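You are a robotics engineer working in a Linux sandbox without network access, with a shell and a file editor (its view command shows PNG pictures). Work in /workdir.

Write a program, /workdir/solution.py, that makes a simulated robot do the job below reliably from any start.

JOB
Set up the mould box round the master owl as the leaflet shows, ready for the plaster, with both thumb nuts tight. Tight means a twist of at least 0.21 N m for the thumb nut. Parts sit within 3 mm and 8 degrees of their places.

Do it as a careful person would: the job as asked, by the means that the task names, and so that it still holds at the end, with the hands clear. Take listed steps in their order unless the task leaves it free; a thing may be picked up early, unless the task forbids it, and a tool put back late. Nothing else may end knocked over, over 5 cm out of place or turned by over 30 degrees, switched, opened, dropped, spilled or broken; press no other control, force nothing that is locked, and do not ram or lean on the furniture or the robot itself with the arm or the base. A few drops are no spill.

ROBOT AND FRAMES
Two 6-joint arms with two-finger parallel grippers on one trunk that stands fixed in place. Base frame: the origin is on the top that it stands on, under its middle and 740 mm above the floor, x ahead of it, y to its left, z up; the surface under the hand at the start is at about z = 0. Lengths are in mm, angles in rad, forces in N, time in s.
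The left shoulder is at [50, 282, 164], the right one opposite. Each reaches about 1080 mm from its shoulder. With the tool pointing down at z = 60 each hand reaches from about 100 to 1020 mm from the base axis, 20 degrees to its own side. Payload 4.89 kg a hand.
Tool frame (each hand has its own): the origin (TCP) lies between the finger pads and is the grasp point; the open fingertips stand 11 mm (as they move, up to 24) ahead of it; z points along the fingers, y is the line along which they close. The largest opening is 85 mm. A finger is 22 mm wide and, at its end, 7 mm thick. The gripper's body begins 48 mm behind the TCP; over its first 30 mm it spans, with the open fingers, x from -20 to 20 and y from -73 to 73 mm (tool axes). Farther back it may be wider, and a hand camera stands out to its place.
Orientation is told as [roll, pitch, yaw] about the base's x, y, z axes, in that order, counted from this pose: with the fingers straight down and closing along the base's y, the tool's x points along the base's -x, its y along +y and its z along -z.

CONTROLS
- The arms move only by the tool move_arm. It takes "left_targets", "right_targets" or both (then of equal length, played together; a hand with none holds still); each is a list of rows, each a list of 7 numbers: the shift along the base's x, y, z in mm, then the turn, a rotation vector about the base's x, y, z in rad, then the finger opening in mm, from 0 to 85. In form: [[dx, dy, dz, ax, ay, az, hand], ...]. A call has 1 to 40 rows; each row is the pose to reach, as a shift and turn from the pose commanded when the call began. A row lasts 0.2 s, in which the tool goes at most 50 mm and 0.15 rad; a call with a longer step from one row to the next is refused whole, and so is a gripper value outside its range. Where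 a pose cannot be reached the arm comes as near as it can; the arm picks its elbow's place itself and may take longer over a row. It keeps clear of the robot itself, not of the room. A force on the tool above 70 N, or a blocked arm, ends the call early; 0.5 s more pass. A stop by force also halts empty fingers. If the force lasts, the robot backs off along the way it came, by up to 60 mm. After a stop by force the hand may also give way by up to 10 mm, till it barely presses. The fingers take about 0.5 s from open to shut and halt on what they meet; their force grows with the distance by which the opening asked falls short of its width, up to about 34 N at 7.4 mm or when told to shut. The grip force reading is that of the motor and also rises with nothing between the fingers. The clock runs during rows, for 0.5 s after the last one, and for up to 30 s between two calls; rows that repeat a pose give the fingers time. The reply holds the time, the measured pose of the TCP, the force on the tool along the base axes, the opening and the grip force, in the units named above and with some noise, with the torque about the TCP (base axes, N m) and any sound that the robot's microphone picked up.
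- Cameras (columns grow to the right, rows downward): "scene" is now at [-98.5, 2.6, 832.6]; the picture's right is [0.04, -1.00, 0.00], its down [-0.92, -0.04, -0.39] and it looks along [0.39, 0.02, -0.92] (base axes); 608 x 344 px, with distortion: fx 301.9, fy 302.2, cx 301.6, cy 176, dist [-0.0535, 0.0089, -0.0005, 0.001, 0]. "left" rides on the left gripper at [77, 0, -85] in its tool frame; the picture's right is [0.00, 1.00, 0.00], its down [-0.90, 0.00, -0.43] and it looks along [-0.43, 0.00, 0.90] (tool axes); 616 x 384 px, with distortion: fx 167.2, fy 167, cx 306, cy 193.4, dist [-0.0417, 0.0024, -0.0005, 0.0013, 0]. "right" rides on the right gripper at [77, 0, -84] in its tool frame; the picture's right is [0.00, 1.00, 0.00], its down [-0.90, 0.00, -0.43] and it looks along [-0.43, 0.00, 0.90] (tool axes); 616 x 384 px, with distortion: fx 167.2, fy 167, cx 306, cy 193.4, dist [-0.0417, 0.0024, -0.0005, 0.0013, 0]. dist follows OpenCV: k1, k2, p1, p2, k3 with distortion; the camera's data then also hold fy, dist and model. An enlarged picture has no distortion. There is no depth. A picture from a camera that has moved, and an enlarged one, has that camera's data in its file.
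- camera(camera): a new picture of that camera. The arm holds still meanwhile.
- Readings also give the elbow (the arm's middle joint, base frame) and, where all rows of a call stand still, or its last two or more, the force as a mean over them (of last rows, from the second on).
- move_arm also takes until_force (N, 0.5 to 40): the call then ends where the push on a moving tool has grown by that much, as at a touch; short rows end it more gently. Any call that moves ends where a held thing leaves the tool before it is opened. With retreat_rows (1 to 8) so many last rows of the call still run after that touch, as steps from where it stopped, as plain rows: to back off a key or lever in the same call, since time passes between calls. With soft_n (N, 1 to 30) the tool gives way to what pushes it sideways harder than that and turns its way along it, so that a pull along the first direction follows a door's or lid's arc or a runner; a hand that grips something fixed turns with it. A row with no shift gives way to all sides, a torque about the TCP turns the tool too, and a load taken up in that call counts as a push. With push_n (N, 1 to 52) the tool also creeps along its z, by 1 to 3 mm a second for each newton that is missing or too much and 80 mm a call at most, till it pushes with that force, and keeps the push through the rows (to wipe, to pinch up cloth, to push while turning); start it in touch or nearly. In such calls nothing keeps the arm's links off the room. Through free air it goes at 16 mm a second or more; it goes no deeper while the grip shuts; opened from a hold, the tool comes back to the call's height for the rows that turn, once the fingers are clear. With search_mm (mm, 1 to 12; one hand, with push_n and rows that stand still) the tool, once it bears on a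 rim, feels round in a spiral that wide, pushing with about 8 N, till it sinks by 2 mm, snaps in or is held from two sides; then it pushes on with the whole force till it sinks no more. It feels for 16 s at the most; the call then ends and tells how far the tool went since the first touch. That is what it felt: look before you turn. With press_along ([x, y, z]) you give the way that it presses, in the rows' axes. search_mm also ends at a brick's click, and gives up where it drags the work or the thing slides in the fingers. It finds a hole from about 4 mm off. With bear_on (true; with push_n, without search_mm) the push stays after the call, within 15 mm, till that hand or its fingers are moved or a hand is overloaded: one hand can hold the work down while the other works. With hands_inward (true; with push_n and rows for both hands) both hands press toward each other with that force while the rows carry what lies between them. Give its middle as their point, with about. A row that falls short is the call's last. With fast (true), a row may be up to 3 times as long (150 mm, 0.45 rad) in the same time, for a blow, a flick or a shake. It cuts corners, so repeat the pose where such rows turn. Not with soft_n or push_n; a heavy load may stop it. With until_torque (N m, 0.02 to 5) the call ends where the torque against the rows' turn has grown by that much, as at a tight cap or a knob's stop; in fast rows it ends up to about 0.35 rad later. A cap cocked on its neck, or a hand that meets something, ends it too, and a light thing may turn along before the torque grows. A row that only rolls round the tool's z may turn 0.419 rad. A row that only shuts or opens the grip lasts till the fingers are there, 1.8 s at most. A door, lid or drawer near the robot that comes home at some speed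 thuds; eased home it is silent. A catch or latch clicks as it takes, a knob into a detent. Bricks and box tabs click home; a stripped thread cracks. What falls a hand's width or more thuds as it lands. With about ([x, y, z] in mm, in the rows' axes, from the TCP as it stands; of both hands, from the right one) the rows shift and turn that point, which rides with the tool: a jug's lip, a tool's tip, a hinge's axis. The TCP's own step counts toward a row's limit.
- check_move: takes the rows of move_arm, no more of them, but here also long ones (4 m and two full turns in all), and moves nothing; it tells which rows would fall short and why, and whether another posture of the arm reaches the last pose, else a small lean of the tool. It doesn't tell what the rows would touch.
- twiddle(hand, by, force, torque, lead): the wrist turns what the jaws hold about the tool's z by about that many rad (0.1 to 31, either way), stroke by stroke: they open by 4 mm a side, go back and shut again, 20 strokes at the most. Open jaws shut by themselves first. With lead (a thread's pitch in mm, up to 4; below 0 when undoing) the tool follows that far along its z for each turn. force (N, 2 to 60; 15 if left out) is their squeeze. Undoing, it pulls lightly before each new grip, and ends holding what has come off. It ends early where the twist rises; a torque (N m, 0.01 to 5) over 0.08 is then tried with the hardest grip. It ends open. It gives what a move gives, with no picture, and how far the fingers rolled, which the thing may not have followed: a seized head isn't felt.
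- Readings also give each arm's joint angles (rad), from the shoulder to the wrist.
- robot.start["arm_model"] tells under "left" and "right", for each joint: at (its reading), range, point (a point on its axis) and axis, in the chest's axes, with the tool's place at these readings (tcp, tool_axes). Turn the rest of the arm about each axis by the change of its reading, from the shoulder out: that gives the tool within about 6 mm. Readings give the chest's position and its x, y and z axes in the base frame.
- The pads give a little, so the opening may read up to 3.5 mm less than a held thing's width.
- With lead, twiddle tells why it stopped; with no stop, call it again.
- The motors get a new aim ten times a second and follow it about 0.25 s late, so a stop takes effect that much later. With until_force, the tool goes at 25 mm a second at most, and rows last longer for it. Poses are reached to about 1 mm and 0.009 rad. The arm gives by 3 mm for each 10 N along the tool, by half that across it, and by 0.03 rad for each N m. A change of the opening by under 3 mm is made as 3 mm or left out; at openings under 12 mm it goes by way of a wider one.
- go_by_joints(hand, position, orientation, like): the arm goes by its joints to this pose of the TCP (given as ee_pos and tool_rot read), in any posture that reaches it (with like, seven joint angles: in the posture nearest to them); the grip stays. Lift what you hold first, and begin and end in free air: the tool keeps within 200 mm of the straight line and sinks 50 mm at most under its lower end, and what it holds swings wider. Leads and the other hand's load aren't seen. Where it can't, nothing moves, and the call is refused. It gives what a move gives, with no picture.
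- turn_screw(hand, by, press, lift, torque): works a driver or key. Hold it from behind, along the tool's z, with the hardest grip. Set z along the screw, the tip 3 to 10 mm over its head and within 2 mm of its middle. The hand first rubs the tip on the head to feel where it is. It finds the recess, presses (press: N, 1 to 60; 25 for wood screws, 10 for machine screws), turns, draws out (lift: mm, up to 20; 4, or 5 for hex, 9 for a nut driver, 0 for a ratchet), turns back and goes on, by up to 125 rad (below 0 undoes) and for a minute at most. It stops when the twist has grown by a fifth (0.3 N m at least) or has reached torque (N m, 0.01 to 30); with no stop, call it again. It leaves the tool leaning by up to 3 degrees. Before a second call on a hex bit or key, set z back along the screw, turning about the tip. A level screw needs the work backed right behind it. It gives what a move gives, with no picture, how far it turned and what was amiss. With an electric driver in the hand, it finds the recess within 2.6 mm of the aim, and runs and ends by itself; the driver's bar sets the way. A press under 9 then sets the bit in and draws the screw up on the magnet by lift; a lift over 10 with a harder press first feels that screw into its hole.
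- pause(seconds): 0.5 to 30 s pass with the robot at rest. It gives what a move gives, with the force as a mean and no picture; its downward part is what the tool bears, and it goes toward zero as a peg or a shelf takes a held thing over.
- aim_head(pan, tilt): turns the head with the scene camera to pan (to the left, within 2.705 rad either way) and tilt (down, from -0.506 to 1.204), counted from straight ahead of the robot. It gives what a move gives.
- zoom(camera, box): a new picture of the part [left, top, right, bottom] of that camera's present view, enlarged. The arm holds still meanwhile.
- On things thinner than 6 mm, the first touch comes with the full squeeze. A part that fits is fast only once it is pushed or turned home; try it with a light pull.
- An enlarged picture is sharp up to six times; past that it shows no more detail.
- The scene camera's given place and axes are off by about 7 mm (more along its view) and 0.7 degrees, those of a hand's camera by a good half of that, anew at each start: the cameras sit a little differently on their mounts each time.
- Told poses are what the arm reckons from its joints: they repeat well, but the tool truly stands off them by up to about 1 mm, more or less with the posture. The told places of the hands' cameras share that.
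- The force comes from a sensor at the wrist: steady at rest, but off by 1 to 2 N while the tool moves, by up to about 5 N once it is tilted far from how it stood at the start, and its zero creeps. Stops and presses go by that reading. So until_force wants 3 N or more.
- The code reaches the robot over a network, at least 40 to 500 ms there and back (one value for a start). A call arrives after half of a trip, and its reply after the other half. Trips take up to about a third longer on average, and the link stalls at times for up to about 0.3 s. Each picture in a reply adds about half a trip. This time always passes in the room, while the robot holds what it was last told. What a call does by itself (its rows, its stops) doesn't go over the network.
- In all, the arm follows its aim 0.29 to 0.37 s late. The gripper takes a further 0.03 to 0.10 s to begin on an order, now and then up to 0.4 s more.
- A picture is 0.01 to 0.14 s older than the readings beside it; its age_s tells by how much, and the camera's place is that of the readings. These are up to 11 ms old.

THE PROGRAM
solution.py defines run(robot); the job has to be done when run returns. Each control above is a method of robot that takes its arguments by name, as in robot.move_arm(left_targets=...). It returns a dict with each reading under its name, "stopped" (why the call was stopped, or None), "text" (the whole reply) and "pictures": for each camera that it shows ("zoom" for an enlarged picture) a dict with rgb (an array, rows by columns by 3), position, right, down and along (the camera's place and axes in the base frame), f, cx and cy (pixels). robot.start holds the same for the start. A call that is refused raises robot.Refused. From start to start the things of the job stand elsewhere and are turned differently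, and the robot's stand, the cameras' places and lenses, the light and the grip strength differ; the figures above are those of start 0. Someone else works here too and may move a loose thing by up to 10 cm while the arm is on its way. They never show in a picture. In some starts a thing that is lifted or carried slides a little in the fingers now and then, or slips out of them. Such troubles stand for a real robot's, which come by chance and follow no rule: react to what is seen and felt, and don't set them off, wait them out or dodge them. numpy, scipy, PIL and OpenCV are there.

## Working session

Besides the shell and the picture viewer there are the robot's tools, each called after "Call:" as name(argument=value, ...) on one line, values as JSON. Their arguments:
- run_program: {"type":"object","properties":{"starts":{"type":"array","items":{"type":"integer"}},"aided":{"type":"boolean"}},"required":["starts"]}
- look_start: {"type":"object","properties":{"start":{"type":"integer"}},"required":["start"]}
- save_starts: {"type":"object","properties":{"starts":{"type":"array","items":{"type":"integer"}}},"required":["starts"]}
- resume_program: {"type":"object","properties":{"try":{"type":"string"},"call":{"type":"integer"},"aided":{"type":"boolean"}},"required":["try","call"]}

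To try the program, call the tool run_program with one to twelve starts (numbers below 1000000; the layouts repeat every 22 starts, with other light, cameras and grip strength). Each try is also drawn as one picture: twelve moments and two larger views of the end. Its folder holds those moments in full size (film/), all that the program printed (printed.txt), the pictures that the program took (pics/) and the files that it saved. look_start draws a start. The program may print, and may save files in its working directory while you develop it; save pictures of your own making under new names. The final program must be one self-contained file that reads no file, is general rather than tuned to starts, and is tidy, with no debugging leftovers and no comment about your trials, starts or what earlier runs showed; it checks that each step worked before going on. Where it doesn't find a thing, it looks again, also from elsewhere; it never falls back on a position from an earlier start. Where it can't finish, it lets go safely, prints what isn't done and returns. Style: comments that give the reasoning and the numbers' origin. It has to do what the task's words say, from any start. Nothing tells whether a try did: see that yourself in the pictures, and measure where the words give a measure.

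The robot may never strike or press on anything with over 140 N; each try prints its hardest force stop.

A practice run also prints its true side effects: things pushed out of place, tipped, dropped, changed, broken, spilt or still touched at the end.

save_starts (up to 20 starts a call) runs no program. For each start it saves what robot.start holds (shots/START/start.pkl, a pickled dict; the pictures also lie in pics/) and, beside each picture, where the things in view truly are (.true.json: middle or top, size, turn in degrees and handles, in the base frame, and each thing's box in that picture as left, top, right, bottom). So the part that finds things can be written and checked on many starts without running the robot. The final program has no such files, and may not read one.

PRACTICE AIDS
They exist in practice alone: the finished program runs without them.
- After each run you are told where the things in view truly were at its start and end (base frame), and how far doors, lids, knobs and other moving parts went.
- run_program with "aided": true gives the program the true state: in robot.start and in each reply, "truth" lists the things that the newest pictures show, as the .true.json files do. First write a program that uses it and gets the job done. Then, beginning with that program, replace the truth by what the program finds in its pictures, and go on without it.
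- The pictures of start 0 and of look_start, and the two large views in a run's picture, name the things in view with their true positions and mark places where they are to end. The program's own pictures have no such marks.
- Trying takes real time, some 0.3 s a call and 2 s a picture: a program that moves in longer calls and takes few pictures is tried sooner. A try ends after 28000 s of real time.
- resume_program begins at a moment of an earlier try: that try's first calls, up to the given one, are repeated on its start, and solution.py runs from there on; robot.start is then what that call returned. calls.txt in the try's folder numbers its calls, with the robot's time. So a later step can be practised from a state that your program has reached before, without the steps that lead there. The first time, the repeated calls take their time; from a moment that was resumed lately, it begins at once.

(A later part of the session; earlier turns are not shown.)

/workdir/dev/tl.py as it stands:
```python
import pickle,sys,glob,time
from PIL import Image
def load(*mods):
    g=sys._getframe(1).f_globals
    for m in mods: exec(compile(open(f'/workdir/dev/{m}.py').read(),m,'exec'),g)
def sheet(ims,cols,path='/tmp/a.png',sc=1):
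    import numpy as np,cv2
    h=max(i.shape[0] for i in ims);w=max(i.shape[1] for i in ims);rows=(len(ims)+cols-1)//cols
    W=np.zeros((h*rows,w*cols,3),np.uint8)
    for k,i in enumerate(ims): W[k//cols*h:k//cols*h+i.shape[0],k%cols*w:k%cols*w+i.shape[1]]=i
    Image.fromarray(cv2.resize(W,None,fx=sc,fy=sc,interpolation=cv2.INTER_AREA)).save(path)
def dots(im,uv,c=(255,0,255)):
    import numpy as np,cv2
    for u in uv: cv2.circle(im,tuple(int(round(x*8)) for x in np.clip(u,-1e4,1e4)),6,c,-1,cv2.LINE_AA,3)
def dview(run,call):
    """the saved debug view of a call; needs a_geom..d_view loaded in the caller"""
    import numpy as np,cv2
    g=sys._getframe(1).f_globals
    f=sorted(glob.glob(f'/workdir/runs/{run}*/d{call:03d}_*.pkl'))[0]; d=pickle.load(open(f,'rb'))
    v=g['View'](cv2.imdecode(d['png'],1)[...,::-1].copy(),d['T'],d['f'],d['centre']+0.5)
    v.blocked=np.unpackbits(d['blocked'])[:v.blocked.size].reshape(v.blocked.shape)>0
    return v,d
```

```bash
cd /workdir/dev; cat h_look.py
```

```text
# ----------------------------------------------------------------------------
# Looking: the table, the cameras' errors, the search for things, and close looks.
# ----------------------------------------------------------------------------

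def around(thing, margin):
    """Points that frame a thing with a margin."""
    return (apply(thing.T, thing.kind.shape.points[::5])[:, None] + CUBE * (margin, margin, 1)).reshape(-1, 3)


def on_table(thing):
    return abs(apply(thing.T, thing.kind.shape.cloud)[:, 2].min()) < 1


class Looker(Rig):
    CELL = 10.0     # the table is mapped in cells this wide, to know where no camera has looked yet

    def __init__(self, robot):
        super().__init__(robot)
        self.parts = parts_in_order()
        self.leaflet, self.base, self.rack, self.block = (Thing(kind) for kind in (LEAFLET, BASE, RACK, BLOCK))
        self.things = [self.leaflet, self.base, self.rack, self.block] + self.parts
        boards = [part for part in self.parts if part.kind in (LONG_BOARD, SHORT_BOARD)]
        for board, slot in zip(boards, RACK_SLOTS):
            board.host, board.berth = self.rack, slot
        self.set_table((-110, -660), (780, 700))       # as far as the arms could reach on it
        self.walls = []

    def set_table(self, low, high):
        """The table stands in a corner, with walls along its far and its left edge."""
        self.table = np.array([low[:2], high[:2]], float)
        self.walls = [box((high[0], 2000), (-2000, 2000), (-800, 2000)),
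                      box((-2000, 2000), (high[1], 2000), (-800, 2000))]

    def table_corners(self):
        return brick(*self.table.T, (0, 0))

    def occluders(self, but=None):
        return [(thing.kind.shape, thing.T) for thing in self.things if thing.T is not None and thing is not but]

    def bare_table(self, view, but=None):
        """The pixels that show the table, or something on it that is not known yet."""
        ground = view.on_level(np.indices(view.size[::-1])[::-1].transpose(1, 2, 0), 0)[..., :2]
        free = ((ground > self.table[0]) & (ground < self.table[1] + 15)).all(2) & ~view.blocked
        for shape, T in self.occluders(but):
            if view.inside(view.project(apply(T, shape.points[::20])), -30).any():
                body = view.outline([apply(T, piece) for piece in shape.pieces])
                free &= ~grown(body, min(2 * view.pixels_per_mm(T[:3, 3]), 12))
        return free

    def first_look(self):
        """Finds the table, the base and the leaflet, which is in the arms' way.
        Until it has them, the arms move only between parks, which are higher than the leaflet."""
        self.call("aim_head", pan=0.0, tilt=1.17)       # nearly as far down as the head goes
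        self.scene_lens = self.call("camera", camera="scene")["pictures"]["scene"]
        reach = self.table_corners()
        for attempt in range(4):
            view = self.scene_view(reach)
            if self.base.T is not None or self.find_table(view):
                self.survey(view)
            if self.leaflet.T is not None:
                return
            for arm in self.arms.values():
                parks = self.parking(arm)
                self.reach(arm, parks[2 * attempt % len(parks)])
        if self.base.T is None:
            raise Trouble("the base is nowhere to be seen")

    def find_table(self, view):
        """Finds the table's edges and the base, and from the base the scene camera's height and tilt."""
        colours = Colours(view, ~view.blocked)
        # The table is the largest plain patch of its colour; the floor is like it, but patterned.
        plain = (np.hypot(colours.red, colours.yellow) < 0.06) & ~view.blocked
        _, labels, stats, _ = cv2.connectedComponentsWithStats((~grown(~plain, 4)).astype(np.uint8))
        pixels = np.argwhere(grown(labels == 1 + stats[1:, 4].argmax(), 4))[::5, ::-1]
        self.set_table(*np.percentile(view.on_level(pixels, 0), (0.03, 99.97), axis=0))
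        for _, _, T in spot([BASE], 1, view, colours, self.bare_table(view), (), level=(10, 0.015, 0.015)):
            self.base.T = levelled(T)
            self.scene_error = self.base.T @ inv(T)
            view.T = self.scene_error @ view.T
            self.set_table(*np.percentile(view.on_level(pixels, 0), (0.03, 99.97), axis=0))
            self.forget_cover()
        return self.base.T is not None

    def forget_cover(self):
        x, y = (np.arange(low + 15, high - 15, self.CELL) for low, high in self.table.T)
        self.cells = np.stack(np.meshgrid(x, y, [0.0], indexing="ij"), -1)[:, :, 0]
        self.unseen = np.ones(self.cells.shape[:2], bool)

    def missing(self):
        return [thing for thing in self.things if thing.T is None]

    def survey(self, view):
        """Looks for all missing things in a view, the large ones first."""
        free = self.bare_table(view)
        colours = Colours(view, free)
        for kinds in ([LEAFLET], [BASE], [RACK], [SHORT_BOARD], CLAYS, [PLUG], [BLOCK], [CLAW], [STUD], [OWL],
                      [LONG_BOARD], [NUT]):
            wanted = [thing for thing in self.missing() if thing.kind in kinds and not thing.host]
            riders = self.riders(wanted[0]) if wanted else []
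            sought = [loaded(wanted[0], riders)] if riders else kinds
            tipped = any(thing.last_place is not None for thing in wanted)      # all things start upright
            for _, kind, T in spot(sought, len(wanted), view, colours, free, self.occluders(), tipped):
                if thing := next((thing for thing in wanted if thing.T is None and (riders or thing.kind is kind)), None):
                    self.place(thing, T)
        clear = ~grown(~free, min(10 * view.pixels_per_mm(view.on_level(view.size / 2, 0)), 25))
        self.unseen &= ~view.at(clear, self.cells.reshape(-1, 3)).reshape(self.unseen.shape)

    def search(self, wanted, near=None, anew=False):
        """Looks until the wanted things are found: round the point `near`, then with the scene
        camera, then with the hands at each patch of the table that no camera has shown yet."""
        def done():
            return all(thing.T is not None for thing in wanted)

        if anew:
            self.forget_cover()
        if near is not None:
            self.look_at(near)
        if not done():
            self.park_both()
            self.survey(self.scene_view(self.table_corners()))
        for _ in range(14):
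            if done():
                return
            balls = np.c_[self.cells.reshape(-1, 3) + 8 * UP, np.zeros(self.unseen.size)][:, None]
            feet = [link for hand in SIDE for link in capsules(hand, np.zeros(6))[:1]]
            gaps = np.minimum.reduce([boxes.gap(balls) for boxes in self.obstacles()] + [link_gap(balls, feet)])
            patches = cv2.GaussianBlur((self.unseen & (gaps > 14).reshape(self.unseen.shape)).astype(float), (0, 0), 2)
            if patches.max() < 0.25:
                break
            # The nearer to where a thing was last seen, or else to the base, the likelier.
            likely = self.base.T[:3, 3] if wanted[0].last_place is None else wanted[0].last_place
            away = np.linalg.norm(self.cells - likely, axis=2)
            target = self.cells.reshape(-1, 3)[((patches > 0.2) * patches * np.exp(-away / 250)).argmax()]
            self.look_at(target)
            self.unseen &= np.linalg.norm(self.cells - target, axis=2) > 35
        if not done():
            raise Trouble("not found: " + ", ".join(thing.kind.name for thing in wanted if thing.T is None))

    def posture(self, arm, q, balls, merit, squeeze=0.0):
        """Of rows of postures q (n, k, 6), the one of most merit for which the other arm can
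        make room. Returns (merit, its index, the other arm's posture) or None."""
        other, best = self.other(arm), None
        parks = self.parking(other)
        # A park costs more the less handy it is, and the present one costs nothing.
        costs = ((np.abs(parks - other.q).max(1) > 0.03) * (0.5 + 0.2 * np.arange(len(parks)))
                 + self.ill_luck(other, tool_poses(other.hand, parks), 45))
        for i in np.argsort(-merit)[:12]:
            if merit[i] == -np.inf or (best and merit[i] < best[0]):
                break
            for j in np.argsort(costs):
                if self.apart(arm, q[i], balls, parks[j]).min() > -squeeze:
                    best = max(best or (-np.inf,), (merit[i] - costs[j], i, parks[j]), key=lambda b: b[0])
                    break
        return best

    def lookout(self, arm, tools, target):
        """Of these tool poses, the handiest from which the camera has a free sight of the target."""
        q = joints_for(arm.hand, tools)
        q = q[~np.isnan(q).any(1)]
        if not len(q):
            return None
        obstacles, balls = self.obstacles(), arm.balls(arm.widest)
        safe = (self.clearance(arm.hand, q, balls, obstacles) > (3, TRAVEL_MARGIN, TRAVEL_HEIGHT)).all(1)
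        merit = (np.minimum(self.sight_gap(arm, q, target, obstacles), 30) / 10 - self.effort(arm, q)
                 - self.ill_luck(arm, tool_poses(arm.hand, q), 90))
        best = self.posture(arm, q[:, None], balls, np.where(safe, merit, -np.inf))
        return best and (best[0], arm, q[best[1]], best[2])

    def sight_gap(self, arm, q, target, obstacles):
        """How far the line from the hand's camera to a point passes by everything else."""
        eyes = (tool_poses(arm.hand, q) @ arm.camera)[:, None, :3, 3]
        line = target + 25 * UP + (eyes - target - 25 * UP) * np.linspace(0.05, 0.9, 12)[:, None]
        line = np.concatenate([line, np.zeros((*line.shape[:2], 1))], 2)
        other = self.other(arm)
        links_ = capsules(arm.hand, q)[:4] + capsules(other.hand, other.q)[:3]
        return np.minimum.reduce([boxes.gap(line) for boxes in obstacles] + [link_gap(line, links_)])

    def ill_luck(self, arm, tools, radius):
        """A cost for each tool pose: high if something went wrong at one like it, low if just near it."""
        return np.array([sum(6 if angle(T, tool) < 0.2 else 1 for who, T in self.mishaps
                             if who is arm and distance(T, tool) < radius) for tool in tools])

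    @staticmethod
    def effort(arm, q):
        return np.linalg.norm((q - arm.q) * LEVERS, axis=1) / 500

    def look_from_above(self, target, heights):
        """Takes whichever hand sees a point best to one of these heights over it; returns that arm."""
        # The camera looks 25 degrees past the fingers, and they hide what is beyond 40.
        tools = [flat(*target[:2], yaw, target[2]) @ pose((77 - back * height, 0, height)) @ TOOL_DOWN
                 for yaw in np.arange(12) * PI / 6 for height in heights for back in (0.1, 0.65)]
        choices = [choice for arm in self.arms.values() if (choice := self.lookout(arm, tools, target))]
        if not choices:
            raise Trouble("no hand can look there")
        _, arm, q, park = max(choices, key=lambda choice: choice[0])
        self.go(arm, q, park, arm.widest)
        return arm

    def look_at(self, target):
        """Surveys the table round a point, if a hand can get to see it."""
        with contextlib.suppress(Trouble):
            self.survey(self.hand_view(self.look_from_above(target, (180, 280)), ring(*target, 190)))

    def calibrate(self, arm):
        """Measures how the hand's camera really sits. The hand turns on the spot over the base,
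        which shows the tool's axis in the camera's frame; a step aside shows the turn about it."""
        x, y = np.clip(self.base.T[0, 3], 240, 380), self.base.T[1, 3]
        middle, sights = flat(x, y, 0, 230), []
        roll = joints_for(arm.hand, middle @ TOOL_DOWN)[0, 5]
        turns = [np.sign(arm.q[5] + 1e-9) * turn for turn in (2.36, 0.79, -0.79, -2.36)]
        for aside, turn in [(0, turn) for turn in turns] + [(-110 * SIDE[arm.hand], turns[-1] / 3)]:
            tool = shifted(middle, (0, aside, 0)) @ TOOL_DOWN @ flat(0, 0, turn - roll)
            if choice := self.lookout(arm, [tool], self.base.T[:3, 3]):
                self.go(*choice[1:])
                view = self.hand_view(arm, around(self.base, 30))
                free = self.bare_table(view, self.base)
                for _, _, T in spot([BASE], 1, view, Colours(view, free), free, (), level=(8, 0.02, 0.02)):
                    T, _ = fit(BASE.shape, T, view, (9, 9, 9, 0.05, 0.05, 0.05), 1.5, self.occluders(self.base))
                    sights.append((view.T @ inv(arm.mount), view.T, T))
        if len(sights) < 3:
            raise Trouble(f"the {arm.hand} hand did not see the base")
        # The painted owl tells the base's ends apart; most views decide.
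        ends = [flat(0, 0, PI * (angle(T, self.base.T) > PI / 2)) for _, _, T in sights]
        flip = flat(0, 0, PI * (np.mean([end[0, 0] for end in ends]) < 0))
        start = levelled(sights[0][2] @ ends[0] @ flip)
        probes = brick((-100, 100), (-60, 60), (PLATE_TOP, BOX_TOP))
        seen = [(told, apply(inv(used) @ T @ end @ flip, probes)) for (told, used, T), end in zip(sights, ends)]

        def unknowns(p):
            return pose(p[:3], p[3:6]), start @ pose((*p[6:8], 0), p[8:])

        def misses(p):
            mount, base = unknowns(p)
            # The mount's errors are told as 4 mm and 0.007 rad; the views agree to about 0.3 mm.
            return np.r_[np.ravel([apply(told @ mount, points) - apply(base, probes) for told, points in seen]),
                         p[:3] / 8, p[3:6] / 0.01, p[8:10] / 0.002]

        result = least_squares(misses, np.zeros(11), x_scale="jac")
        if np.abs(result.fun[:-8]).max() > 2.5:
            raise Trouble("the views of the base do not agree")
        arm.mount, base = unknowns(result.x)
        return levelled(base), flip

    def align_scene(self, base, flip):
        """Moves the scene camera, and all that it found, to agree with a hand's view of the base."""
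        change = base @ inv(self.base.T @ flip)
        self.scene_error = change @ self.scene_error
        for thing in self.placed():
            thing.T = change @ thing.T
        self.base.T = base
        # Each wall is taken at its place beside the work.
        edges = apply(change, [(self.table[0, 0], 0, 0), (200, self.table[0, 1], 0),
                               (self.table[1, 0], 0, 0), (200, self.table[1, 1], 0)])
        self.set_table(np.diag(edges[:2]), np.diag(edges[2:]))

    def sight(self, arm, thing):
        """Measures a thing's pose from close by; where it is not there, its pose becomes unknown."""
        view = self.hand_view(arm, around(thing, 22))
        kind, others = thing.kind, self.occluders(thing)
        if on_table(thing):
            doubt, found = (3, 3, *LEVEL, 0.1), []
            T, edges = best_fit(kind.shape, [thing.T], view, doubt, 2.5, others)
            if edges < 0.85:
                free = self.bare_table(view, thing)
                found = [T for _, _, T in spot([kind], 2, view, Colours(view, free), free, others, tipped=True)]
                found.sort(key=lambda T: distance(T, thing.T))
                T, edges = best_fit(kind.shape, [thing.T] + found, view, doubt, 2.5, others)
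            edges += 0.15 * bool(found)         # its colour speaks for it too
        else:       # a board may stand anywhere along its slot
            shifts = itertools.product(range(-35, 36, 5), (0, 4, -4, 8, -8))
            guesses = [thing.T @ flat(x, y) for x, y in sorted(shifts, key=lambda s: np.hypot(s[0], 4 * s[1]))]
            T, edges = best_fit(kind.shape, guesses, view, (3, 3, 0.3, 0.01, 0.003, 0.03), 2.5, others, thing.T)
        host = thing.host
        if edges > 0.6:
            thing.T = T
        elif host and self.find_again(host) > 8:
            return
        else:
            self.lose(thing)

    def find_again(self, host):
        """Looks whether the base or the rack has been moved; returns by how much."""
        before = host.T
        self.lose(host)
        with contextlib.suppress(Trouble):
            self.search([host], anew=True)
        found = before if host.T is None else host.T
        # Under its load the base looks much the same from both ends; nobody turns it round.
        found = found @ flat(0, 0, PI * (host is self.base and angle(found, before) > PI / 2))
        self.place(host, found)
        return np.abs(apply(found, host.kind.shape.cloud) - apply(before, host.kind.shape.cloud)).max()

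    def sight_base(self, arm):
        """Measures the base anew, as this hand sees it from here."""
        view = self.hand_view(arm, around(self.base, 6))
        start = levelled(self.base.T)
        guesses = [start @ flat(x, y) for x in (0, 5, -5) for y in (0, 5, -5)]
        T, edges = best_fit(BASE.shape, guesses, view, (3, 3, 0.7, 0.002, 0.002, 0.02), 2.5, self.occluders(self.base))
        if edges < 0.55:
            self.mishaps.append((arm, arm.tool))
            self.withdraw()
            self.find_again(self.base)
            raise Trouble("the base was not seen where it had been")
        self.place(self.base, T)

    def sight_held(self, arm):
        """Measures how the part sits in the hand. The pads fix it sideways, but it may slide or swivel."""
        part = arm.held
        view = self.hand_view(arm, around(part, 8))
        slips = [pose()] + [pose((x, 0, z), (0, swivel, 0))
                            for z in (0, 4, 8) for x in (0, 4, -4, 8, -8) for swivel in (0, 0.15, -0.15)][1:]
        T, edges = best_fit(part.kind.shape, [arm.tool @ slip @ arm.grip for slip in slips], view,
                            (1.5, 0.5, 0.6, 0.005, 0.025, 0.1 if part.kind is NUT else 0.012), 2.5, (), arm.tool)
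        if edges < 0.62:
            raise Trouble(f"the {part.kind.name} cannot be made out in the hand")
        arm.grip, part.T = inv(arm.tool) @ T, T
```

```bash
cd /workdir/dev; cat z_debug.py; cat lg.sh sh.py off.py res.sh; grep -n "" ../runs/026_start28/printed.txt | awk -F: '$1>0' | grep -n "\[37[0-9]\]\|\[38[0-9]\]\|\[39[0-9]\]\|\[4[0-9][0-9]\]" | cut -c1-200 | head -80
```

```text
# ---- development only ----
import pickle, time, traceback, os
from PIL import Image
np.set_printoptions(precision=2, suppress=True, linewidth=170)
DBG = dict(n=0, calls=0, t=0.0, job=None, pics=0, edges=0, cpu=0)
def rel(A, B):
    D = inv(A) @ B
    return '(%.2f %.2f %.2f | %.0f %.0f %.0f)' % (*D[:3, 3], *(1000 * turn_of(D)))
def log(*a):
    with open('log.txt', 'a') as f: print('[%d %.0fs]' % (DBG['calls'], DBG['t']), *a, file=f)
def say(*a): log(*a); print('[%d]' % DBG['calls'], *a, flush=True)
class Spy:
    def __init__(self, robot): self.robot, self.start, self.Refused = robot, robot.start, robot.Refused
    def __getattr__(self, control): return lambda **k: call(self.robot, control, **k)
_rig_init = Rig.__init__
def rig_init(self, robot): _rig_init(self, Spy(robot)); DBG['job'] = self
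Rig.__init__ = rig_init
def call(robot, control, **k):
    try: r = getattr(robot, control)(**k)
    except robot.Refused as e: log('REFUSED', control, e); raise
    finally: DBG['calls'] += 1
    DBG['t'] = r.get('time', DBG['t']); DBG['reply'] = r
    opts = {a: b for a, b in k.items() if 'targets' not in a}
    if control == 'check_move':
        if 'every row' not in r['text']: log('CHECK_MOVE', len(next(iter(k.values()))), r['text'][:250])
    elif control not in ('zoom', 'camera', 'aim_head'):
        hand = k.get('hand') or ('left' if 'left_targets' in k else 'right')
        extra = [l for l in r['text'].split('\n') if not l.startswith(('left_', 'right_', 'time', 'chest', 'head')) and 'joints allow' not in l and 'so far' not in l and l.strip()]
        if opts or r['stopped'] or extra:
            log('    ', control, opts, 'z %.2f' % r[hand + '_ee_pos'][2], 'F', r[hand + '_force'], 'M', r[hand + '_ft_torque'], 'w', r[hand + '_grip_width'], '|', ' / '.join(extra).replace('; the commanded pose', '#').split('#')[0].replace('the force on the tool changed by as much as was asked', 'TOUCH')[:400])
    return r
def wrap(cls, name, after=None, before=None):
    f = getattr(cls, name, None)
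    if f is None: return
    def g(self, *a, **k):
        s = before(self, *a, **k) if before else None
        t = time.process_time(); r = None
        try:
            r = f(self, *a, **k); return r
        finally:
            DBG['cpu'] = time.process_time() - t
            if after:
                try: after(self, s, r, *a, **k)
                except Exception as e: log('debug hook', name, repr(e))
    setattr(cls, name, g)
def snap(self, name, things, view=None):
    view = view or DBG['view']; im = view.rgb.copy(); DBG['pics'] += 1
    im[view.blocked] = im[view.blocked] * 0.8 + (0, 0, 40)
    for t in things:
        if t.T is not None:
            for u in view.project(apply(t.T, visible_edges(t.kind.shape, t.T, view, self.occluders(t))[0])):
                cv2.circle(im, tuple(int(x * 8) for x in u), 5, (255, 0, 255), -1, cv2.LINE_AA, 3)
    n = 'd%03d_%s' % (DBG['calls'], name.replace(' ', '_'))
    Image.fromarray(im).save(n + '.jpg', quality=85)
    if view.size[0] < 700:
        pickle.dump(dict(png=cv2.imencode('.jpg', view.rgb[..., ::-1], [cv2.IMWRITE_JPEG_QUALITY, 97])[1], T=view.T, f=view.f, centre=view.centre, blocked=np.packbits(view.blocked), things=[(t.kind.name, t.T) for t in self.things], before=DBG.get('before'),
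                     focus=[self.things.index(t) for t in things], arms={h: (a.tool, a.q, a.width, a.grip) for h, a in self.arms.items()}), open(n + '.pkl', 'wb'))
def keep(self, s, r, *a, **k): DBG['view'] = r; DBG['before'] = [t.T for t in self.things]
wrap(Rig, 'hand_view', keep); wrap(Rig, 'scene_view', keep)
_best_fit = best_fit
def best_fit(*a, **k):
    r = _best_fit(*a, **k); DBG['edges'] = r[1]; return r
_spot = spot
def spot(*a, **k):
    r = _spot(*a, **k); DBG['edges'] = r[0][0] if r else 0; return r
_lsq = least_squares
def least_squares(*a, **k):
    r = _lsq(*a, **k); log('calib', r.x[:3], 1000 * r.x[3:6], 'tilt', 1000 * r.x[8:10], 'rms %.2f max %.2f n %d' % (r.fun[:-8].std(), np.abs(r.fun[:-8]).max(), len(r.fun) // 24)); return r
def a_survey(self, s, r, view):
    new = [t for t in s if t.T is not None]
    log('survey %.1fs' % DBG['cpu'], 'found', [(t.kind.name, *t.T[:2, 3].round().astype(int).tolist()) for t in new] if len(new) < 6 else len(new), 'missing', [t.kind.name for t in self.missing()]); snap(self, 'survey', new)
wrap(Looker, 'survey', a_survey, lambda self, v: self.missing())
wrap(Looker, 'look_at', None, lambda self, t: log('look_at', t))
wrap(Looker, 'align_scene', lambda self, s, r, *a: log('table', self.table.ravel(), 'base', self.base.T[:2, 3], np.degrees(yaw_of(self.base.T)).round(1)))
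def a_sight(self, s, r, arm, t):
    log('  sight', t.kind.name, 'LOST' if t.T is None else rel(s, t.T) + str(-t.T[2, :3]), 'q %.2f' % DBG['edges']); snap(self, 'sight_' + t.kind.name, [t])
wrap(Looker, 'sight', a_sight, lambda self, arm, t: t.T)
def a_base(self, s, r, arm, *a):
    log('  base', rel(s, self.base.T), 'z %.2f e %.2f' % (self.base.T[2, 3], DBG['edges'])); snap(self, 'base', [self.base] + [p for p in self.parts if p.done])
wrap(Looker, 'sight_base', a_base, lambda self, arm, *a: self.base.T)
def off_seat(self, part): return rel(part.kind.like(self.seat_of(part), part.T), part.T)
def a_held(self, s, r, arm, *a):
    D = arm.grip @ inv(s[0]); log('  held', rel(pose(), D), 'e %.2f' % DBG['edges'], 'w', arm.width, 'off seat', off_seat(self, s[1])); snap(self, 'held_' + s[1].kind.name, [s[1]])
wrap(Looker, 'sight_held', a_held, lambda self, arm, *a: (arm.grip, arm.held))
wrap(Planner, 'plan', lambda self, s, r, part, *a: log('plan %.1fs' % DBG['cpu'], self.parts.index(part), part.kind.name, part.T[:3, 3].round(), r and (r.arm.hand, 'lean', round(float(np.arccos(min(-r.stance.tool[2, 2], 1))), 2), 'open', r.opening, 'park', r.stance.park[[0, 2]].tolist(), 'seat' if r.to_seat else 'ASIDE', 'down', -part.T[2, :3])))
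wrap(Planner, 'free_place', lambda self, s, r, arm: log('free place %.1fs' % DBG['cpu'], r and r[0][:3, 3]))
wrap(Job, 'line_up', lambda self, s, r, arm: log('  lined up', off_seat(self, arm.held)))
wrap(Rig, 'route', lambda self, s, r, *a: (r is None or len(r) not in (2, 4) or DBG['cpu'] > 1.5) and log('route', r and len(r), '%.1fs' % DBG['cpu']))
wrap(Rig, 'set_fingers', lambda self, s, r, arm, o: o < arm.width - 3 and log('  grip', arm.width, DBG['reply'][arm.hand + '_gripper_force'], DBG['reply'][arm.hand + '_force']))
wrap(Job, 'insert', lambda self, s, r, arm: log('  PECKS', (DBG['calls'] - DBG['lined'] + 1) // 2))
wrap(Job, 'line_up', lambda self, s, r, arm: DBG.update(lined=DBG['calls']))
wrap(Job, 'let_go', None, lambda self, arm, *a: log('  let go at', off_seat(self, arm.held)))
def a_check(self, s, r, arm, part):
    log('CHECK', self.parts.index(part), part.kind.name, r, part.T is not None and off_seat(self, part), 'e %.2f' % DBG['edges']); snap(self, 'check_' + part.kind.name, [part])
wrap(Job, 'sits', a_check)
_T = Trouble.__init__
def _init(self, *a): _T(self, *a); log('TROUBLE', *a)
Trouble.__init__ = _init
KINDS = [*CLAYS, OWL, PLUG, STUD, LONG_BOARD, SHORT_BOARD, CLAW, NUT, BASE, BLOCK, RACK, LEAFLET]
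def save_state(self, part, *a, **k):
    if any(arm.held for arm in self.arms.values()): return
    plain = lambda o, skip: {k: v for k, v in vars(o).items() if k not in skip}
    pickle.dump(dict(calls=DBG['calls'], job=plain(self, ('robot', 'arms', 'things', 'parts', 'leaflet', 'base', 'rack', 'block', 'mishaps')), arms={h: plain(a, ()) for h, a in self.arms.items()},
                     things=[dict(plain(t, ('kind', 'seat')), host=t.host and self.things.index(t.host)) for t in self.things]), open('state_%03d.pkl' % DBG['calls'], 'wb'))
wrap(Job, 'take', None, save_state)
RESUME = None
def resume():
    S = pickle.load(open(RESUME, 'rb')); DBG['calls'] = S['calls']
    def prepare(self):
        vars(self).update(S['job'])
        for h, a in self.arms.items(): vars(a).update(S['arms'][h]); a.read(self.robot.start)
        for t, v in zip(self.things, S['things']): vars(t).update(v, host=v['host'] and self.things[v['host']])
    Job.prepare = prepare
    return S
_run = run
_print = print
def print(*a, **k):
    if not str(a[0]).startswith("Trying"): _print(*a, **k)
def run(robot):
    if RESUME:
        S = resume(); robot.start['pictures'] = dict(scene=S['job']['scene_lens'], **{h: a['lens'] for h, a in S['arms'].items()})
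    try: _run(robot)
    except BaseException: log(traceback.format_exc()); say(traceback.format_exc().strip().split('\n')[-1])
    say('END %.0f s' % DBG['t'], ''.join('x' if p.done else '.' for p in DBG['job'].parts))
#!/bin/bash
# lg.sh RUN [from call] [to call]: the log, shortened
cat /workdir/runs/$1*/log.txt | awk -v a=${2:-0} -v b=${3:-99999} '{ if (match($1,/^\[[0-9]+$/)) n=substr($1,2)+0; if (n>=a && n<=b) print }' | sed "s/move_arm //; s/stopped in //; s/'until_force'/uf/; s/, 'press_along': \[0, 0, -1\]//; s/the \(left\|right\) tool went since the first touch/went/; s/ (\(left\|right\) hand)//; s/   */ /g" | cut -c1-${W:-200}
from tl import *
import numpy as np,cv2,os
run=sorted(glob.glob(f'/workdir/runs/{sys.argv[1]}*'))[0];cols=int(sys.argv[2]);sc=float(sys.argv[3])
fs=[f for p in sys.argv[4:] for f in sorted(glob.glob(f'{run}/{p}')) if f[-3:] in('jpg','png')]
ims=[]
for f in fs:
    im=np.array(Image.open(f).convert('RGB'))
    if im.shape[1]>700 and len(fs)>1: im=cv2.resize(im,(616,int(616*im.shape[0]/im.shape[1])),interpolation=cv2.INTER_AREA)
    cv2.putText(im,os.path.basename(f)[:-4],(4,16),0,.6,(255,255,0),2);ims.append(im)
sheet(ims,cols,sc=sc);print(len(ims))
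from tl import *
import numpy as np
def job_from(run,call,g):
    S=pickle.load(open(sorted(glob.glob(f'/workdir/runs/{run}*/state_{call:03d}.pkl'))[0],'rb'))
    class R: start=pickle.load(open('/workdir/shots/0/start.pkl','rb')); Refused=KeyError
    J=g['Job'](R()); vars(J).update(S['job'])
    for h,a in J.arms.items(): vars(a).update(S['arms'][h])
    for t,v in zip(J.things,S['things']): vars(t).update(v,host=v.get('host') and J.things[v['host']])
    return J
ALL=('a_geom','b_arm','c_shapes','d_view','e_find','f_parts','g_rig','h_look','i_job')
np.set_printoptions(precision=2,suppress=True,linewidth=170)
def layout(s,g):
    class R: start=pickle.load(open(f'/workdir/shots/{s}/start.pkl','rb')); Refused=KeyError
    J=g['Job'](R()); L=pickle.load(open(f'/workdir/dev/lay_{s}.pkl','rb')); J.set_table(*L['table'])
    for t,T in zip(J.things,L['T']): t.T=T
    return J
def replay(run,g,first=2):
    """a Job whose robot replays the scene pictures of a run from call `first` on"""
    import json
    d=sorted(glob.glob(f'/workdir/runs/{run}*'))[0]; s=int(d.split('start')[-1])%22
    def pic(n,name):
        p=json.load(open(f'{d}/pics/{n:03d}_{name}.json')); p['rgb']=np.array(Image.open(f'{d}/pics/{n:03d}_{name}.png').convert('RGB')); return p
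    class R:
        start=pickle.load(open(f'/workdir/shots/{s if s<12 else 0}/start.pkl','rb')); Refused=KeyError; n=first
        def aim_head(self,**k): return {}
        def camera(self,**k): return dict(pictures=dict(scene=pic(first,'scene')))
        def zoom(self,**k): self.n+=1; return dict(pictures=dict(zoom=pic(self.n,'zoom')))
    return g['Job'](R())
#!/bin/bash
# res.sh RUN CALL [extra files]: build a debug program that resumes from a saved state
f=$(ls /workdir/runs/$1*/state_$(printf %03d $2).pkl); echo "RESUME = '$f'" > /tmp/res.py; shift; shift; /workdir/dev/build.sh z_debug.py /tmp/res.py "$@"; echo $f
```

```bash
cd /workdir/dev; ./lg.sh 026_start28 372 475; ls ../runs/026_start28 | grep "^d3[7-9]\|^d4[0-9]\|^state_3"
```

```text
[373 487s] base (0.09 0.05 -0.20 | 0 -0 -0) z -0.34 e 0.88
[374 487s] CHECK 9 long board True (0.09 -0.02 0.34 | 0 3 3) e 0.99
[374 487s] plan 0.2s 10 short board [304. 215. 6.] ('right', 'lean', 0.0, 'open', 24, 'park', [-0.05, 1.6], 'seat', 'down', array([-0., 0., -1.]))
[377 491s] sight short board (-1.43 1.19 -0.01 | -1 -0 1)[-0. 0. -1.] q 1.00
[377 491s] plan 0.2s 10 short board [304. 216. 6.] ('right', 'lean', 0.0, 'open', 24, 'park', [-0.05, 1.6], 'seat', 'down', array([-0., 0., -1.]))
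[380 497s] {uf: 5} z 71.30 F [0.0, -0.2, 0.9] M [0.02, 0.0, 0.01] w 24.1 | 
[381 498s] grip 8.1 34.1 [-0.3, -0.1, 0.9]
[382 500s] {} z 141.40 F [-0.5, -0.3, 0.3] M [0.04, -0.07, -0.02] w 0.0 | row 5: the held thing left the tool
[382 500s] TROUBLE the short board slipped out of the hand
[383 503s] {uf: 15} z 191.00 F [-0.1, 0.0, -0.4] M [0.02, -0.02, 0.0] w 0.0 | 
[383 503s] plan 0.2s 10 short board [304. 216. 6.] ('right', 'lean', 0.0, 'open', 24, 'park', [-0.05, 1.6], 'seat', 'down', array([-0., 0., -1.]))
[399 513s] survey 0.7s found [] missing ['rack', 'short board', 'short board']
[399 513s] look_at [169.64 298.39 0. ]
[402 521s] survey 0.2s found [] missing ['rack', 'short board', 'short board']
[402 521s] look_at [189.64 498.39 0. ]
[402 521s] TROUBLE no hand can look there
[402 521s] look_at [449.64 38.39 0. ]
[407 529s] survey 0.2s found [] missing ['rack', 'short board', 'short board']
[407 529s] look_at [89.64 -1.61 0. ]
[410 535s] survey 0.2s found [] missing ['rack', 'short board', 'short board']
[410 535s] look_at [129.64 518.39 0. ]
[410 535s] TROUBLE no hand can look there
[410 535s] look_at [139.64 358.39 0. ]
[410 535s] route 3 0.7s
[417 548s] survey 0.2s found [] missing ['rack', 'short board', 'short board']
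[417 548s] look_at [ 209.64 -281.61 0. ]
[424 560s] survey 0.0s found [] missing ['rack', 'short board', 'short board']
[424 560s] look_at [719.64 188.39 0. ]
[431 569s] survey 0.0s found [] missing ['rack', 'short board', 'short board']
[431 569s] look_at [ 9.64 518.39 0. ]
[431 569s] TROUBLE no hand can look there
[431 569s] look_at [-60.36 48.39 0. ]
[438 580s] survey 0.0s found [] missing ['rack', 'short board', 'short board']
[438 580s] look_at [-30.36 428.39 0. ]
[438 580s] TROUBLE no hand can look there
[438 580s] look_at [ 79.64 518.39 0. ]
[438 580s] TROUBLE no hand can look there
[438 580s] look_at [ 719.64 -281.61 0. ]
[443 587s] survey 0.0s found [] missing ['rack', 'short board', 'short board']
[443 587s] look_at [-10.36 358.39 0. ]
[443 587s] TROUBLE no hand can look there
[443 587s] TROUBLE not found: rack
[443 587s] sight short board LOST q 0.00
[443 587s] look_at [303.62 214.55 0. ]
[448 592s] survey 0.1s found [] missing ['short board']
[459 595s] survey 0.6s found [] missing ['short board']
[459 595s] look_at [ 79.64 278.39 0. ]
[461 599s] route 3 0.8s
[466 607s] survey 0.0s found [] missing ['short board']
[466 607s] look_at [ 89.64 -11.61 0. ]
[469 610s] survey 0.0s found [] missing ['short board']
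[469 610s] look_at [ 19.64 318.39 0. ]
[469 610s] TROUBLE no hand can look there
[469 610s] look_at [429.64 -11.61 0. ]
[472 613s] survey 0.2s found [] missing ['short board']
[472 613s] look_at [ 9.64 518.39 0. ]
[472 613s] TROUBLE no hand can look there
[472 613s] look_at [719.64 188.39 0. ]
d373_base.jpg
d373_base.pkl
d374_check_long_board.jpg
d374_check_long_board.pkl
d377_sight_short_board.jpg
d377_sight_short_board.pkl
d399_survey.jpg
d402_survey.jpg
d402_survey.pkl
d407_survey.jpg
d407_survey.pkl
d410_survey.jpg
d410_survey.pkl
d417_survey.jpg
d417_survey.pkl
d424_survey.jpg
d424_survey.pkl
d431_survey.jpg
d431_survey.pkl
d438_survey.jpg
d438_survey.pkl
d443_sight_short_board.jpg
d443_sight_short_board.pkl
d443_survey.jpg
d443_survey.pkl
d448_survey.jpg
d448_survey.pkl
d459_survey.jpg
d466_survey.jpg
d466_survey.pkl
d469_survey.jpg
d469_survey.pkl
d472_survey.jpg
d472_survey.pkl
d479_survey.jpg
d479_survey.pkl
d482_survey.jpg
d482_survey.pkl
d485_survey.jpg
d485_survey.pkl
d492_survey.jpg
d492_survey.pkl
d499_survey.jpg
d499_survey.pkl
state_311.pkl
state_332.pkl
state_353.pkl
state_374.pkl
state_383.pkl
```

```bash
cd /workdir/dev; cat g_rig.py
```

```text
# ----------------------------------------------------------------------------
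# The robot: readings, pictures and moves that keep clear of all that is known.
# ----------------------------------------------------------------------------

class Trouble(Exception):
    """A step did not work out; it may be tried again."""


# The robot stops by itself short of its own links, taking the hand as open whatever it holds.
# These balls and margins were fitted to what check_move allows.
GUARD = np.array([(0, 41, -6, 4), (0, -41, -6, 4), (0, 62, -66, 20), (0, -62, -66, 20),
                  (0, 0, -63, 35), (0, 0, -124, 52), (73, 0, -106, 14)], float)
LINK_MARGIN, LINK_MARGINS = 42.0, dict(foot=36.0, column=30.0, shoulder=15.0)
MAST_MARGIN, MAST_FOOT_MARGIN = 36.0, 20.0      # of the arm, and of the hand
ROOM_MARGIN = 12.0              # to walls, leaflet and mast, whose places are known to some 5 mm
TRAVEL_MARGIN = 20.0            # to things, on the way, where rows cut corners
TRAVEL_HEIGHT = 50.0            # over the owl, the tallest thing that may lie about unnoticed
PAD_GIVE = 4.5                  # the opening is told to read up to 3.5 mm under a held thing's width
ROWS = 22                       # to a call: they turn by less than half a turn, where rotation vectors jump
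LEVERS = np.array([700, 700, 600, 350, 300, 100])       # mm that the hand moves for each rad of a joint


def guarded(links_, less=0.0):
    return [(name, a, b, radius + LINK_MARGINS.get(name, LINK_MARGIN) - less) for name, a, b, radius in links_]


def whole_arm(hand, q):
    """The links' capsules and, as very short ones, the hand's guard."""
    balls = carried(tool_poses(hand, q), GUARD).transpose(1, 0, 2)
    return capsules(hand, q) + [("hand", ball[:, :3], ball[:, :3] + 1e-3, ball[0, 3]) for ball in balls]


class Arm:
    def __init__(self, hand, start):
        self.hand = hand
        self.read(start)
        self.opening, self.held, self.grip, self.gripped = 85.0, None, None, 0.0
        self.lens = start["pictures"][hand]
        self.camera = inv(self.tool) @ camera_pose(self.lens)
        self.mount = np.eye(4)      # the camera's true pose, counted from the told one

    def read(self, reply):
        position, turn, joints, self.width = (
            reply[f"{self.hand}_{name}"] for name in ("ee_pos", "tool_rot", "joint angles", "grip_width"))
        self.tool = pose(position, Rotation.from_euler("xyz", turn).as_rotvec()) @ TOOL_DOWN
        self.q = np.delete(joints, 2)       # the third of the seven readings is no joint

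    @property
    def widest(self):
        """The opening at which the fingers hide least of the picture."""
        return self.opening if self.held else 85.0

    def balls(self, opening=None):
        """The hand with what it holds."""
        balls = hand_balls(self.opening if opening is None else opening)
        if self.held:
            balls = np.vstack([balls, carried(self.grip[None], self.held.kind.balls)[0]])
        return balls


class Rig:
    def __init__(self, robot):
        self.robot = robot
        self.arms = {hand: Arm(hand, robot.start) for hand in SIDE}
        self.scene_lens, self.scene_error = robot.start["pictures"]["scene"], np.eye(4)
        self.things, self.walls = [], []
        self.mishaps = []       # (arm, tool pose) at which something went wrong
        self.random = np.random.default_rng(0)

    def other(self, arm):
        return self.arms["left" if arm.hand == "right" else "right"]

    def call(self, control, **arguments):
        try:
            reply = getattr(self.robot, control)(**arguments)
        except self.robot.Refused as refusal:
            raise Trouble(f"{control} was refused: {refusal}") from None
        for arm in self.arms.values():
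            if arm.hand + "_ee_pos" in reply:
                arm.read(reply)
            if arm.held:
                arm.held.T = arm.tool @ arm.grip
                if arm.width < arm.gripped - PAD_GIVE:
                    part, arm.held = arm.held, None
                    self.lose(part)
                    raise Trouble(f"the {part.kind.name} slipped out of the hand")
        return reply

    # What is known of the things.

    def riders(self, host):
        return [thing for thing in self.things if thing.host is host]

    def place(self, thing, T):
        thing.T = T
        for rider in self.riders(thing):
            rider.T = None if T is None else T @ rider.berth

    def lose(self, thing):
        thing.last_place, thing.host = thing.T[:3, 3] * (1, 1, 0), None
        self.place(thing, None)

    def placed(self, but=None):
        """The things whose place is known and that are in no hand."""
        held = [arm.held for arm in self.arms.values()]
        return [thing for thing in self.things if thing.T is not None and thing is not but and thing not in held]

    # Pictures.

    def block_robot(self, view, slack):
        joints, openings = ({hand: getattr(arm, name) for hand, arm in self.arms.items()} for name in ("q", "width"))
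        view.blocked = view.outline(robot_pieces(joints, openings, view.eye, slack)) | (view.rgb.max(2) == 0)
        return view

    def zoom(self, camera, lens, T, points, tiles=1):
        """Enlarged pictures that together show these points from the camera pose T."""
        c = apply(inv(T), points)
        ideal = np.clip(c[:, :2] / np.maximum(c[:, 2:], 10), -2.2, 2.2)
        square = (ideal ** 2).sum(1, keepdims=True)
        pixels = ideal * (1 + lens["dist"][0] * square + lens["dist"][1] * square ** 2) * lens["f"]
        size, least = np.array(lens["rgb"].shape[1::-1]), np.array([64, 40])
        pixels = np.clip(pixels + (lens["cx"], lens["cy"]), 0, size)
        span = np.maximum(np.ptp(pixels, axis=0), least)
        low = np.clip((pixels.min(0) + pixels.max(0) - span) / 2, 0, size - span)
        boxes = [np.r_[np.floor(low + span * tile / tiles), np.ceil(low + span * np.add(tile, 1) / tiles)]
                 for tile in itertools.product(range(tiles), repeat=2)]
        return [self.call("zoom", camera=camera, box=np.minimum(b, np.r_[size, size]).astype(int).tolist())
                ["pictures"]["zoom"] for b in boxes]

    def hand_view(self, arm, points):
        """An enlarged picture of those of the points that the gripper does not hide."""
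        camera = arm.tool @ arm.camera @ arm.mount
        whole = self.block_robot(View(arm.lens["rgb"], camera, arm.lens["f"], (arm.lens["cx"], arm.lens["cy"])), 0.004)
        shown = whole.at(~whole.blocked, points)
        picture, = self.zoom(arm.hand, arm.lens, camera, points[shown] if shown.any() else points)
        view = View(picture["rgb"], camera_pose(picture) @ arm.mount, picture["f"], (picture["cx"], picture["cy"]))
        return self.block_robot(view, 0.004)

    def scene_view(self, points):
        """Three by three enlarged pictures, put together: about one pixel to the millimetre.
        They all look the same way and differ only in scale and centre."""
        tiles = self.zoom("scene", self.scene_lens, camera_pose(self.scene_lens), points, tiles=3)
        f = np.median([tile["f"] for tile in tiles])
        lows = [-np.array([tile["cx"], tile["cy"]]) * f / tile["f"] for tile in tiles]
        highs = [low + np.array(tile["rgb"].shape[1::-1]) * f / tile["f"] for low, tile in zip(lows, tiles)]
        corner = np.min(lows, 0)
        width, height = (np.max(highs, 0) - corner).astype(int)
        rgb = np.zeros((height, width, 3), np.uint8)
        for low, tile in zip(lows, tiles):
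            cv2.warpAffine(tile["rgb"], np.c_[np.eye(2) * f / tile["f"], low - corner], (width, height), rgb,
                           cv2.INTER_LINEAR, cv2.BORDER_TRANSPARENT)
        return self.block_robot(View(rgb, self.scene_error @ camera_pose(tiles[0]), f, -corner), 0.014)

    # Clearances: how many mm are left beyond the margin, for each row of joint angles.

    def obstacles(self, but=None):
        """What has to be passed with a wide berth, and what the fingers may come close to."""
        room, things = self.walls + MAST, []
        for thing in self.placed(but):
            (room if thing.kind is LEAFLET else things).extend(moved(thing.T, thing.kind.shape.boxes))
        return Boxes(room), Boxes(things)

    @staticmethod
    def clearance(hand, q, balls, obstacles):
        """Columns: the arm to the room and to itself; the hand to things; the hand's height."""
        room, things = obstacles
        parts = capsules(hand, q)
        tools = tool_poses(hand, q)
        links_, held, guard = link_balls(stout(parts[2:])), carried(tools, balls), carried(tools, GUARD)
        own = np.minimum.reduce([link_gap(np.hstack([guard, link_balls(parts[7:])]), guarded(parts[:4])),
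                                 Boxes(MAST).gap(link_balls(parts[3:6])) - MAST_MARGIN,
                                 Boxes(MAST[:1]).gap(guard) - MAST_FOOT_MARGIN])
        wide = np.minimum.reduce([room.gap(links_), things.gap(links_), room.gap(held), link_gap(held, parts[:6]),
                                  (links_[..., 2] - links_[..., 3]).min(1)])
        return np.c_[np.minimum(own, wide - ROOM_MARGIN), things.gap(held),
                     (held[..., 2] - held[..., 3]).min(1)]

    def apart(self, arm, q, balls, other_q):
        """The clearance to the other arm when that stands at other_q."""
        other = self.other(arm)
        mine, its = whole_arm(arm.hand, q), whole_arm(other.hand, other_q)
        my_hand = carried(tool_poses(arm.hand, q), balls)
        its_hand = carried(tool_poses(other.hand, other_q), other.balls())
        # Of two links' margins, the smaller one counts.
        return np.minimum.reduce([link_gap(link_balls(guarded(mine[2:], LINK_MARGIN)), guarded(its)),
                                  link_gap(my_hand, its) - ROOM_MARGIN, link_gap(its_hand, mine) - ROOM_MARGIN])

    # Ways from one posture to another.

    def route(self, arm, goal, opening, wary):
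        """Joint angles to pass through: straight, else over the top, else by a random search.
        The margins to the room and the robot are widened by `wary`."""
        obstacles, balls, other_q = self.obstacles(), arm.balls(opening), self.other(arm).q
        ends = np.array([arm.q, goal])

        def spare(q):
            return (np.c_[self.clearance(arm.hand, q, balls, obstacles), self.apart(arm, q, balls, other_q)]
                    - (wary, TRAVEL_MARGIN, TRAVEL_HEIGHT, wary))

        # An end may lie within the margins; the way then has to leave them steadily or straight up.
        at_ends = np.minimum(spare(ends), 0) - 0.5
        if at_ends[1, [0, 3]].min() + wary < -ROOM_MARGIN:
            raise Trouble("there is no room for the arm at its goal")

        def free(a, b, steadily=0.1):
            q = np.linspace(a, b, int(np.abs((b - a) * LEVERS).max() / 12) + 2)
            gone = np.abs((q[:, None] - ends) * LEVERS).max(2)
            allowed = np.minimum((at_ends + steadily * gone[..., None]).min(1), 0)
            return all((spare(q[i::4]) >= allowed[i::4]).all() for i in (2, 0, 1, 3) if i < len(q))

        if free(*ends):
            return list(ends)
        tools = tool_poses(arm.hand, ends)
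        for height in (160, 220, 300, 400):
            over = joints_for(arm.hand, [shifted(T, UP * max(height - T[2, 3], 0)) for T in tools])
            way = [ends[0], *over, ends[1]]
            if not np.isnan(over).any() and all(map(free, way, way[1:], (0, 0.1, 0))):
                return way
        return self.random_route(ends, free)

    def random_route(self, ends, free):
        """Grows a tree of free steps from each end until they meet (RRT-Connect), then cuts it short."""
        trees = [[[end]] for end in ends]       # each branch is held as its whole way from the root

        def grow(tree, aim):
            way = min(tree, key=lambda way: np.linalg.norm((aim - way[-1]) * LEVERS))
            step = way[-1] + (aim - way[-1]) * min(1, 150 / max(np.linalg.norm((aim - way[-1]) * LEVERS), 1e-9))
            if free(way[-1], step):
                tree.append(way + [step])
                return tree[-1]
            return None

        for i in range(600):
            aim = self.random.normal(ends[self.random.integers(2)], (0.5, 0.4, 0.4, 0.4, 0.15, 0.8))
            mine = grow(trees[i % 2], np.clip(aim, JOINT_LOW, JOINT_HIGH))
            while mine and (theirs := grow(trees[1 - i % 2], mine[-1])):
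                if np.allclose(theirs[-1], mine[-1]):
                    rest = (mine + theirs[::-1])[::-1 if i % 2 else 1]
                    way = rest[:1]
                    while len(rest) > 1:
                        rest = rest[next((j for j in range(len(rest) - 1, 1, -1) if free(rest[0], rest[j])), 1):]
                        way.append(rest[0])
                    return way
        raise Trouble("no free way was found")

    # Moves.

    @staticmethod
    def rows(arm, start, poses):
        targets = [[*(T[:3, 3] - start[:3, 3]), *turn_of(T @ inv(start)), arm.opening] for T in poses]
        return {arm.hand + "_targets": np.round(targets, 5).tolist()}

    def follow(self, arm, poses, opening=None, **options):
        """Takes the tool through poses that are at most a row apart; returns the last reply.
        The rows count from the measured pose, which takes up the arm's own small error."""
        arm.opening = arm.opening if opening is None else opening
        start = arm.tool
        while poses:
            stretch, poses = poses[:ROWS], poses[ROWS:]
            reply = self.call("move_arm", **self.rows(arm, start, stretch), **options)
            if reply["stopped"]:
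                break
            start = stretch[-1]
        return reply

    def line(self, arm, goal, step=40.0, **options):
        rows = int(max(distance(arm.tool, goal) / step, angle(arm.tool, goal) / 0.13)) + 1
        return self.follow(arm, [blend(arm.tool, goal, i / rows) for i in range(1, rows + 1)] + [goal], **options)

    def arrive(self, arm, goal, reply):
        if reply["stopped"] or distance(arm.tool, goal) > 6 or angle(arm.tool, goal) > 0.04:
            raise Trouble(f"the {arm.hand} arm did not get there: {reply['stopped']}")

    def move(self, arm, goal, **options):
        """A straight move through free air."""
        self.arrive(arm, goal, self.line(arm, goal, **options))

    def travel(self, arm, goal, opening=None, then=()):
        """Goes round all obstacles to these joint angles. The robot has to agree to each stretch,
        and to the poses `then` after the last, since it strays from a way that it cannot follow."""
        for wary in (0, 20):
            way, poses = self.route(arm, goal, max(arm.width, opening or 0), wary), []
            for a, b in zip(way, way[1:]):
                fine = tool_poses(arm.hand, np.linspace(a, b, 11))
                rows = 10 * max(max(distance(A, B) / 45, angle(A, B) / 0.135) for A, B in zip(fine, fine[1:]))
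                rows = int(max(rows, np.abs(b - a).max() / 0.2)) + 1
                # Each corner is repeated, so that the arm, which lags, does not cut it.
                poses += [*tool_poses(arm.hand, np.linspace(a, b, rows + 1)[1:]), fine[-1]]
            while self.allowed(arm, (poses + list(then))[:ROWS]):
                stretch, poses = poses[:ROWS], poses[ROWS:]
                self.arrive(arm, stretch[-1], self.follow(arm, stretch, opening))
                if not poses:
                    return
        raise Trouble(f"the {arm.hand} arm would come too near the robot itself")

    def allowed(self, arm, poses):
        return "would meet" not in self.call("check_move", **self.rows(arm, arm.tool, poses))["text"]

    def set_fingers(self, arm, opening):
        return self.follow(arm, [arm.tool], opening)

    def withdraw(self):
        """Lifts each hand that is down among the things, by 50 mm or as far as the arm has room."""
        for arm in self.arms.values():
            way = [shifted(arm.tool, step * (UP if arm.held else -arm.tool[:3, 2])) for step in range(0, 51, 10)]
            q = joints_for(arm.hand, way)
            q = q[np.logical_and.accumulate(~np.isnan(q).any(1))]
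            if arm.tool[2, 3] < BOX_TOP + 60 and len(q):
                room = self.clearance(arm.hand, q, arm.balls(), self.obstacles())[:, 0]
                steps = np.logical_and.accumulate(room >= min(room[0], 0) - 1).sum()
                self.line(arm, way[steps - 1], until_force=15)

    def parking(self, arm):
        """Postures for an idle arm, the handiest first: raised, with the tool down and swung outward;
        bolt upright, which clears the table round its foot; swung inward, over the other arm's way."""
        folded = [(pan, -0.1, 1.6, 1.5, PI / 2, 0) for pan in (-0.45, -0.2, -0.05, 0.1, -0.9, -1.4, 0.4, 0.8)]
        upright = [(pan, -0.15, 0.5, 0.35, PI / 2, 0) for pan in (0, -0.6, 0.6, -1.2, 1.2, -1.8, 1.8, -2.3, -2.8)]
        q = np.array(folded[:6] + upright + folded[6:])
        spare = self.clearance(arm.hand, q, arm.balls(), self.obstacles())
        return q[(spare > (8, TRAVEL_MARGIN, TRAVEL_HEIGHT)).all(1)]

    def park(self, arm, *clear_of):
        """Parks an arm clear of the other one, as that stands now and in the postures `clear_of`."""
        parks = self.parking(arm)
        for other_q in (self.other(arm).q, *clear_of):
            parks = parks[self.apart(arm, parks, arm.balls(), other_q) > 0] if len(parks) else parks
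        for q in parks[:1]:
            self.reach(arm, q)

    def park_both(self):
        """An arm may have to wait for the other before it can take its handiest park."""
        for hand in (*SIDE, *SIDE):
            self.park(self.arms[hand])

    def reach(self, arm, q):
        if np.abs(q - arm.q).max() > 0.03:
            self.travel(arm, q)

    def go(self, arm, q, park, opening=None, then=()):
        """Sends the other arm to `park` and this one to q; if this one is in the way, it yields first."""
        if self.apart(arm, arm.q[None], arm.balls(), park)[0] < 0:
            self.park(arm, park)
        self.reach(self.other(arm), park)
        self.travel(arm, q, opening, then)
```

```bash
cd /workdir/dev; python sh.py 026_start28 3 0.8 'd377*' 'd443_s*' 'd448*' 'd417*' 'd402*'; ls ../runs/026_start28/film; ls ../runs/026_start28/*.png
```

```text
6
00_0s.png
01_49s.png
02_107s.png
03_170s.png
04_266s.png
05_410s.png
06_627s.png
07_773s.png
08_960s.png
09_1190s.png
10_1464s.png
11_1754s.png
../runs/026_start28/film.png
```

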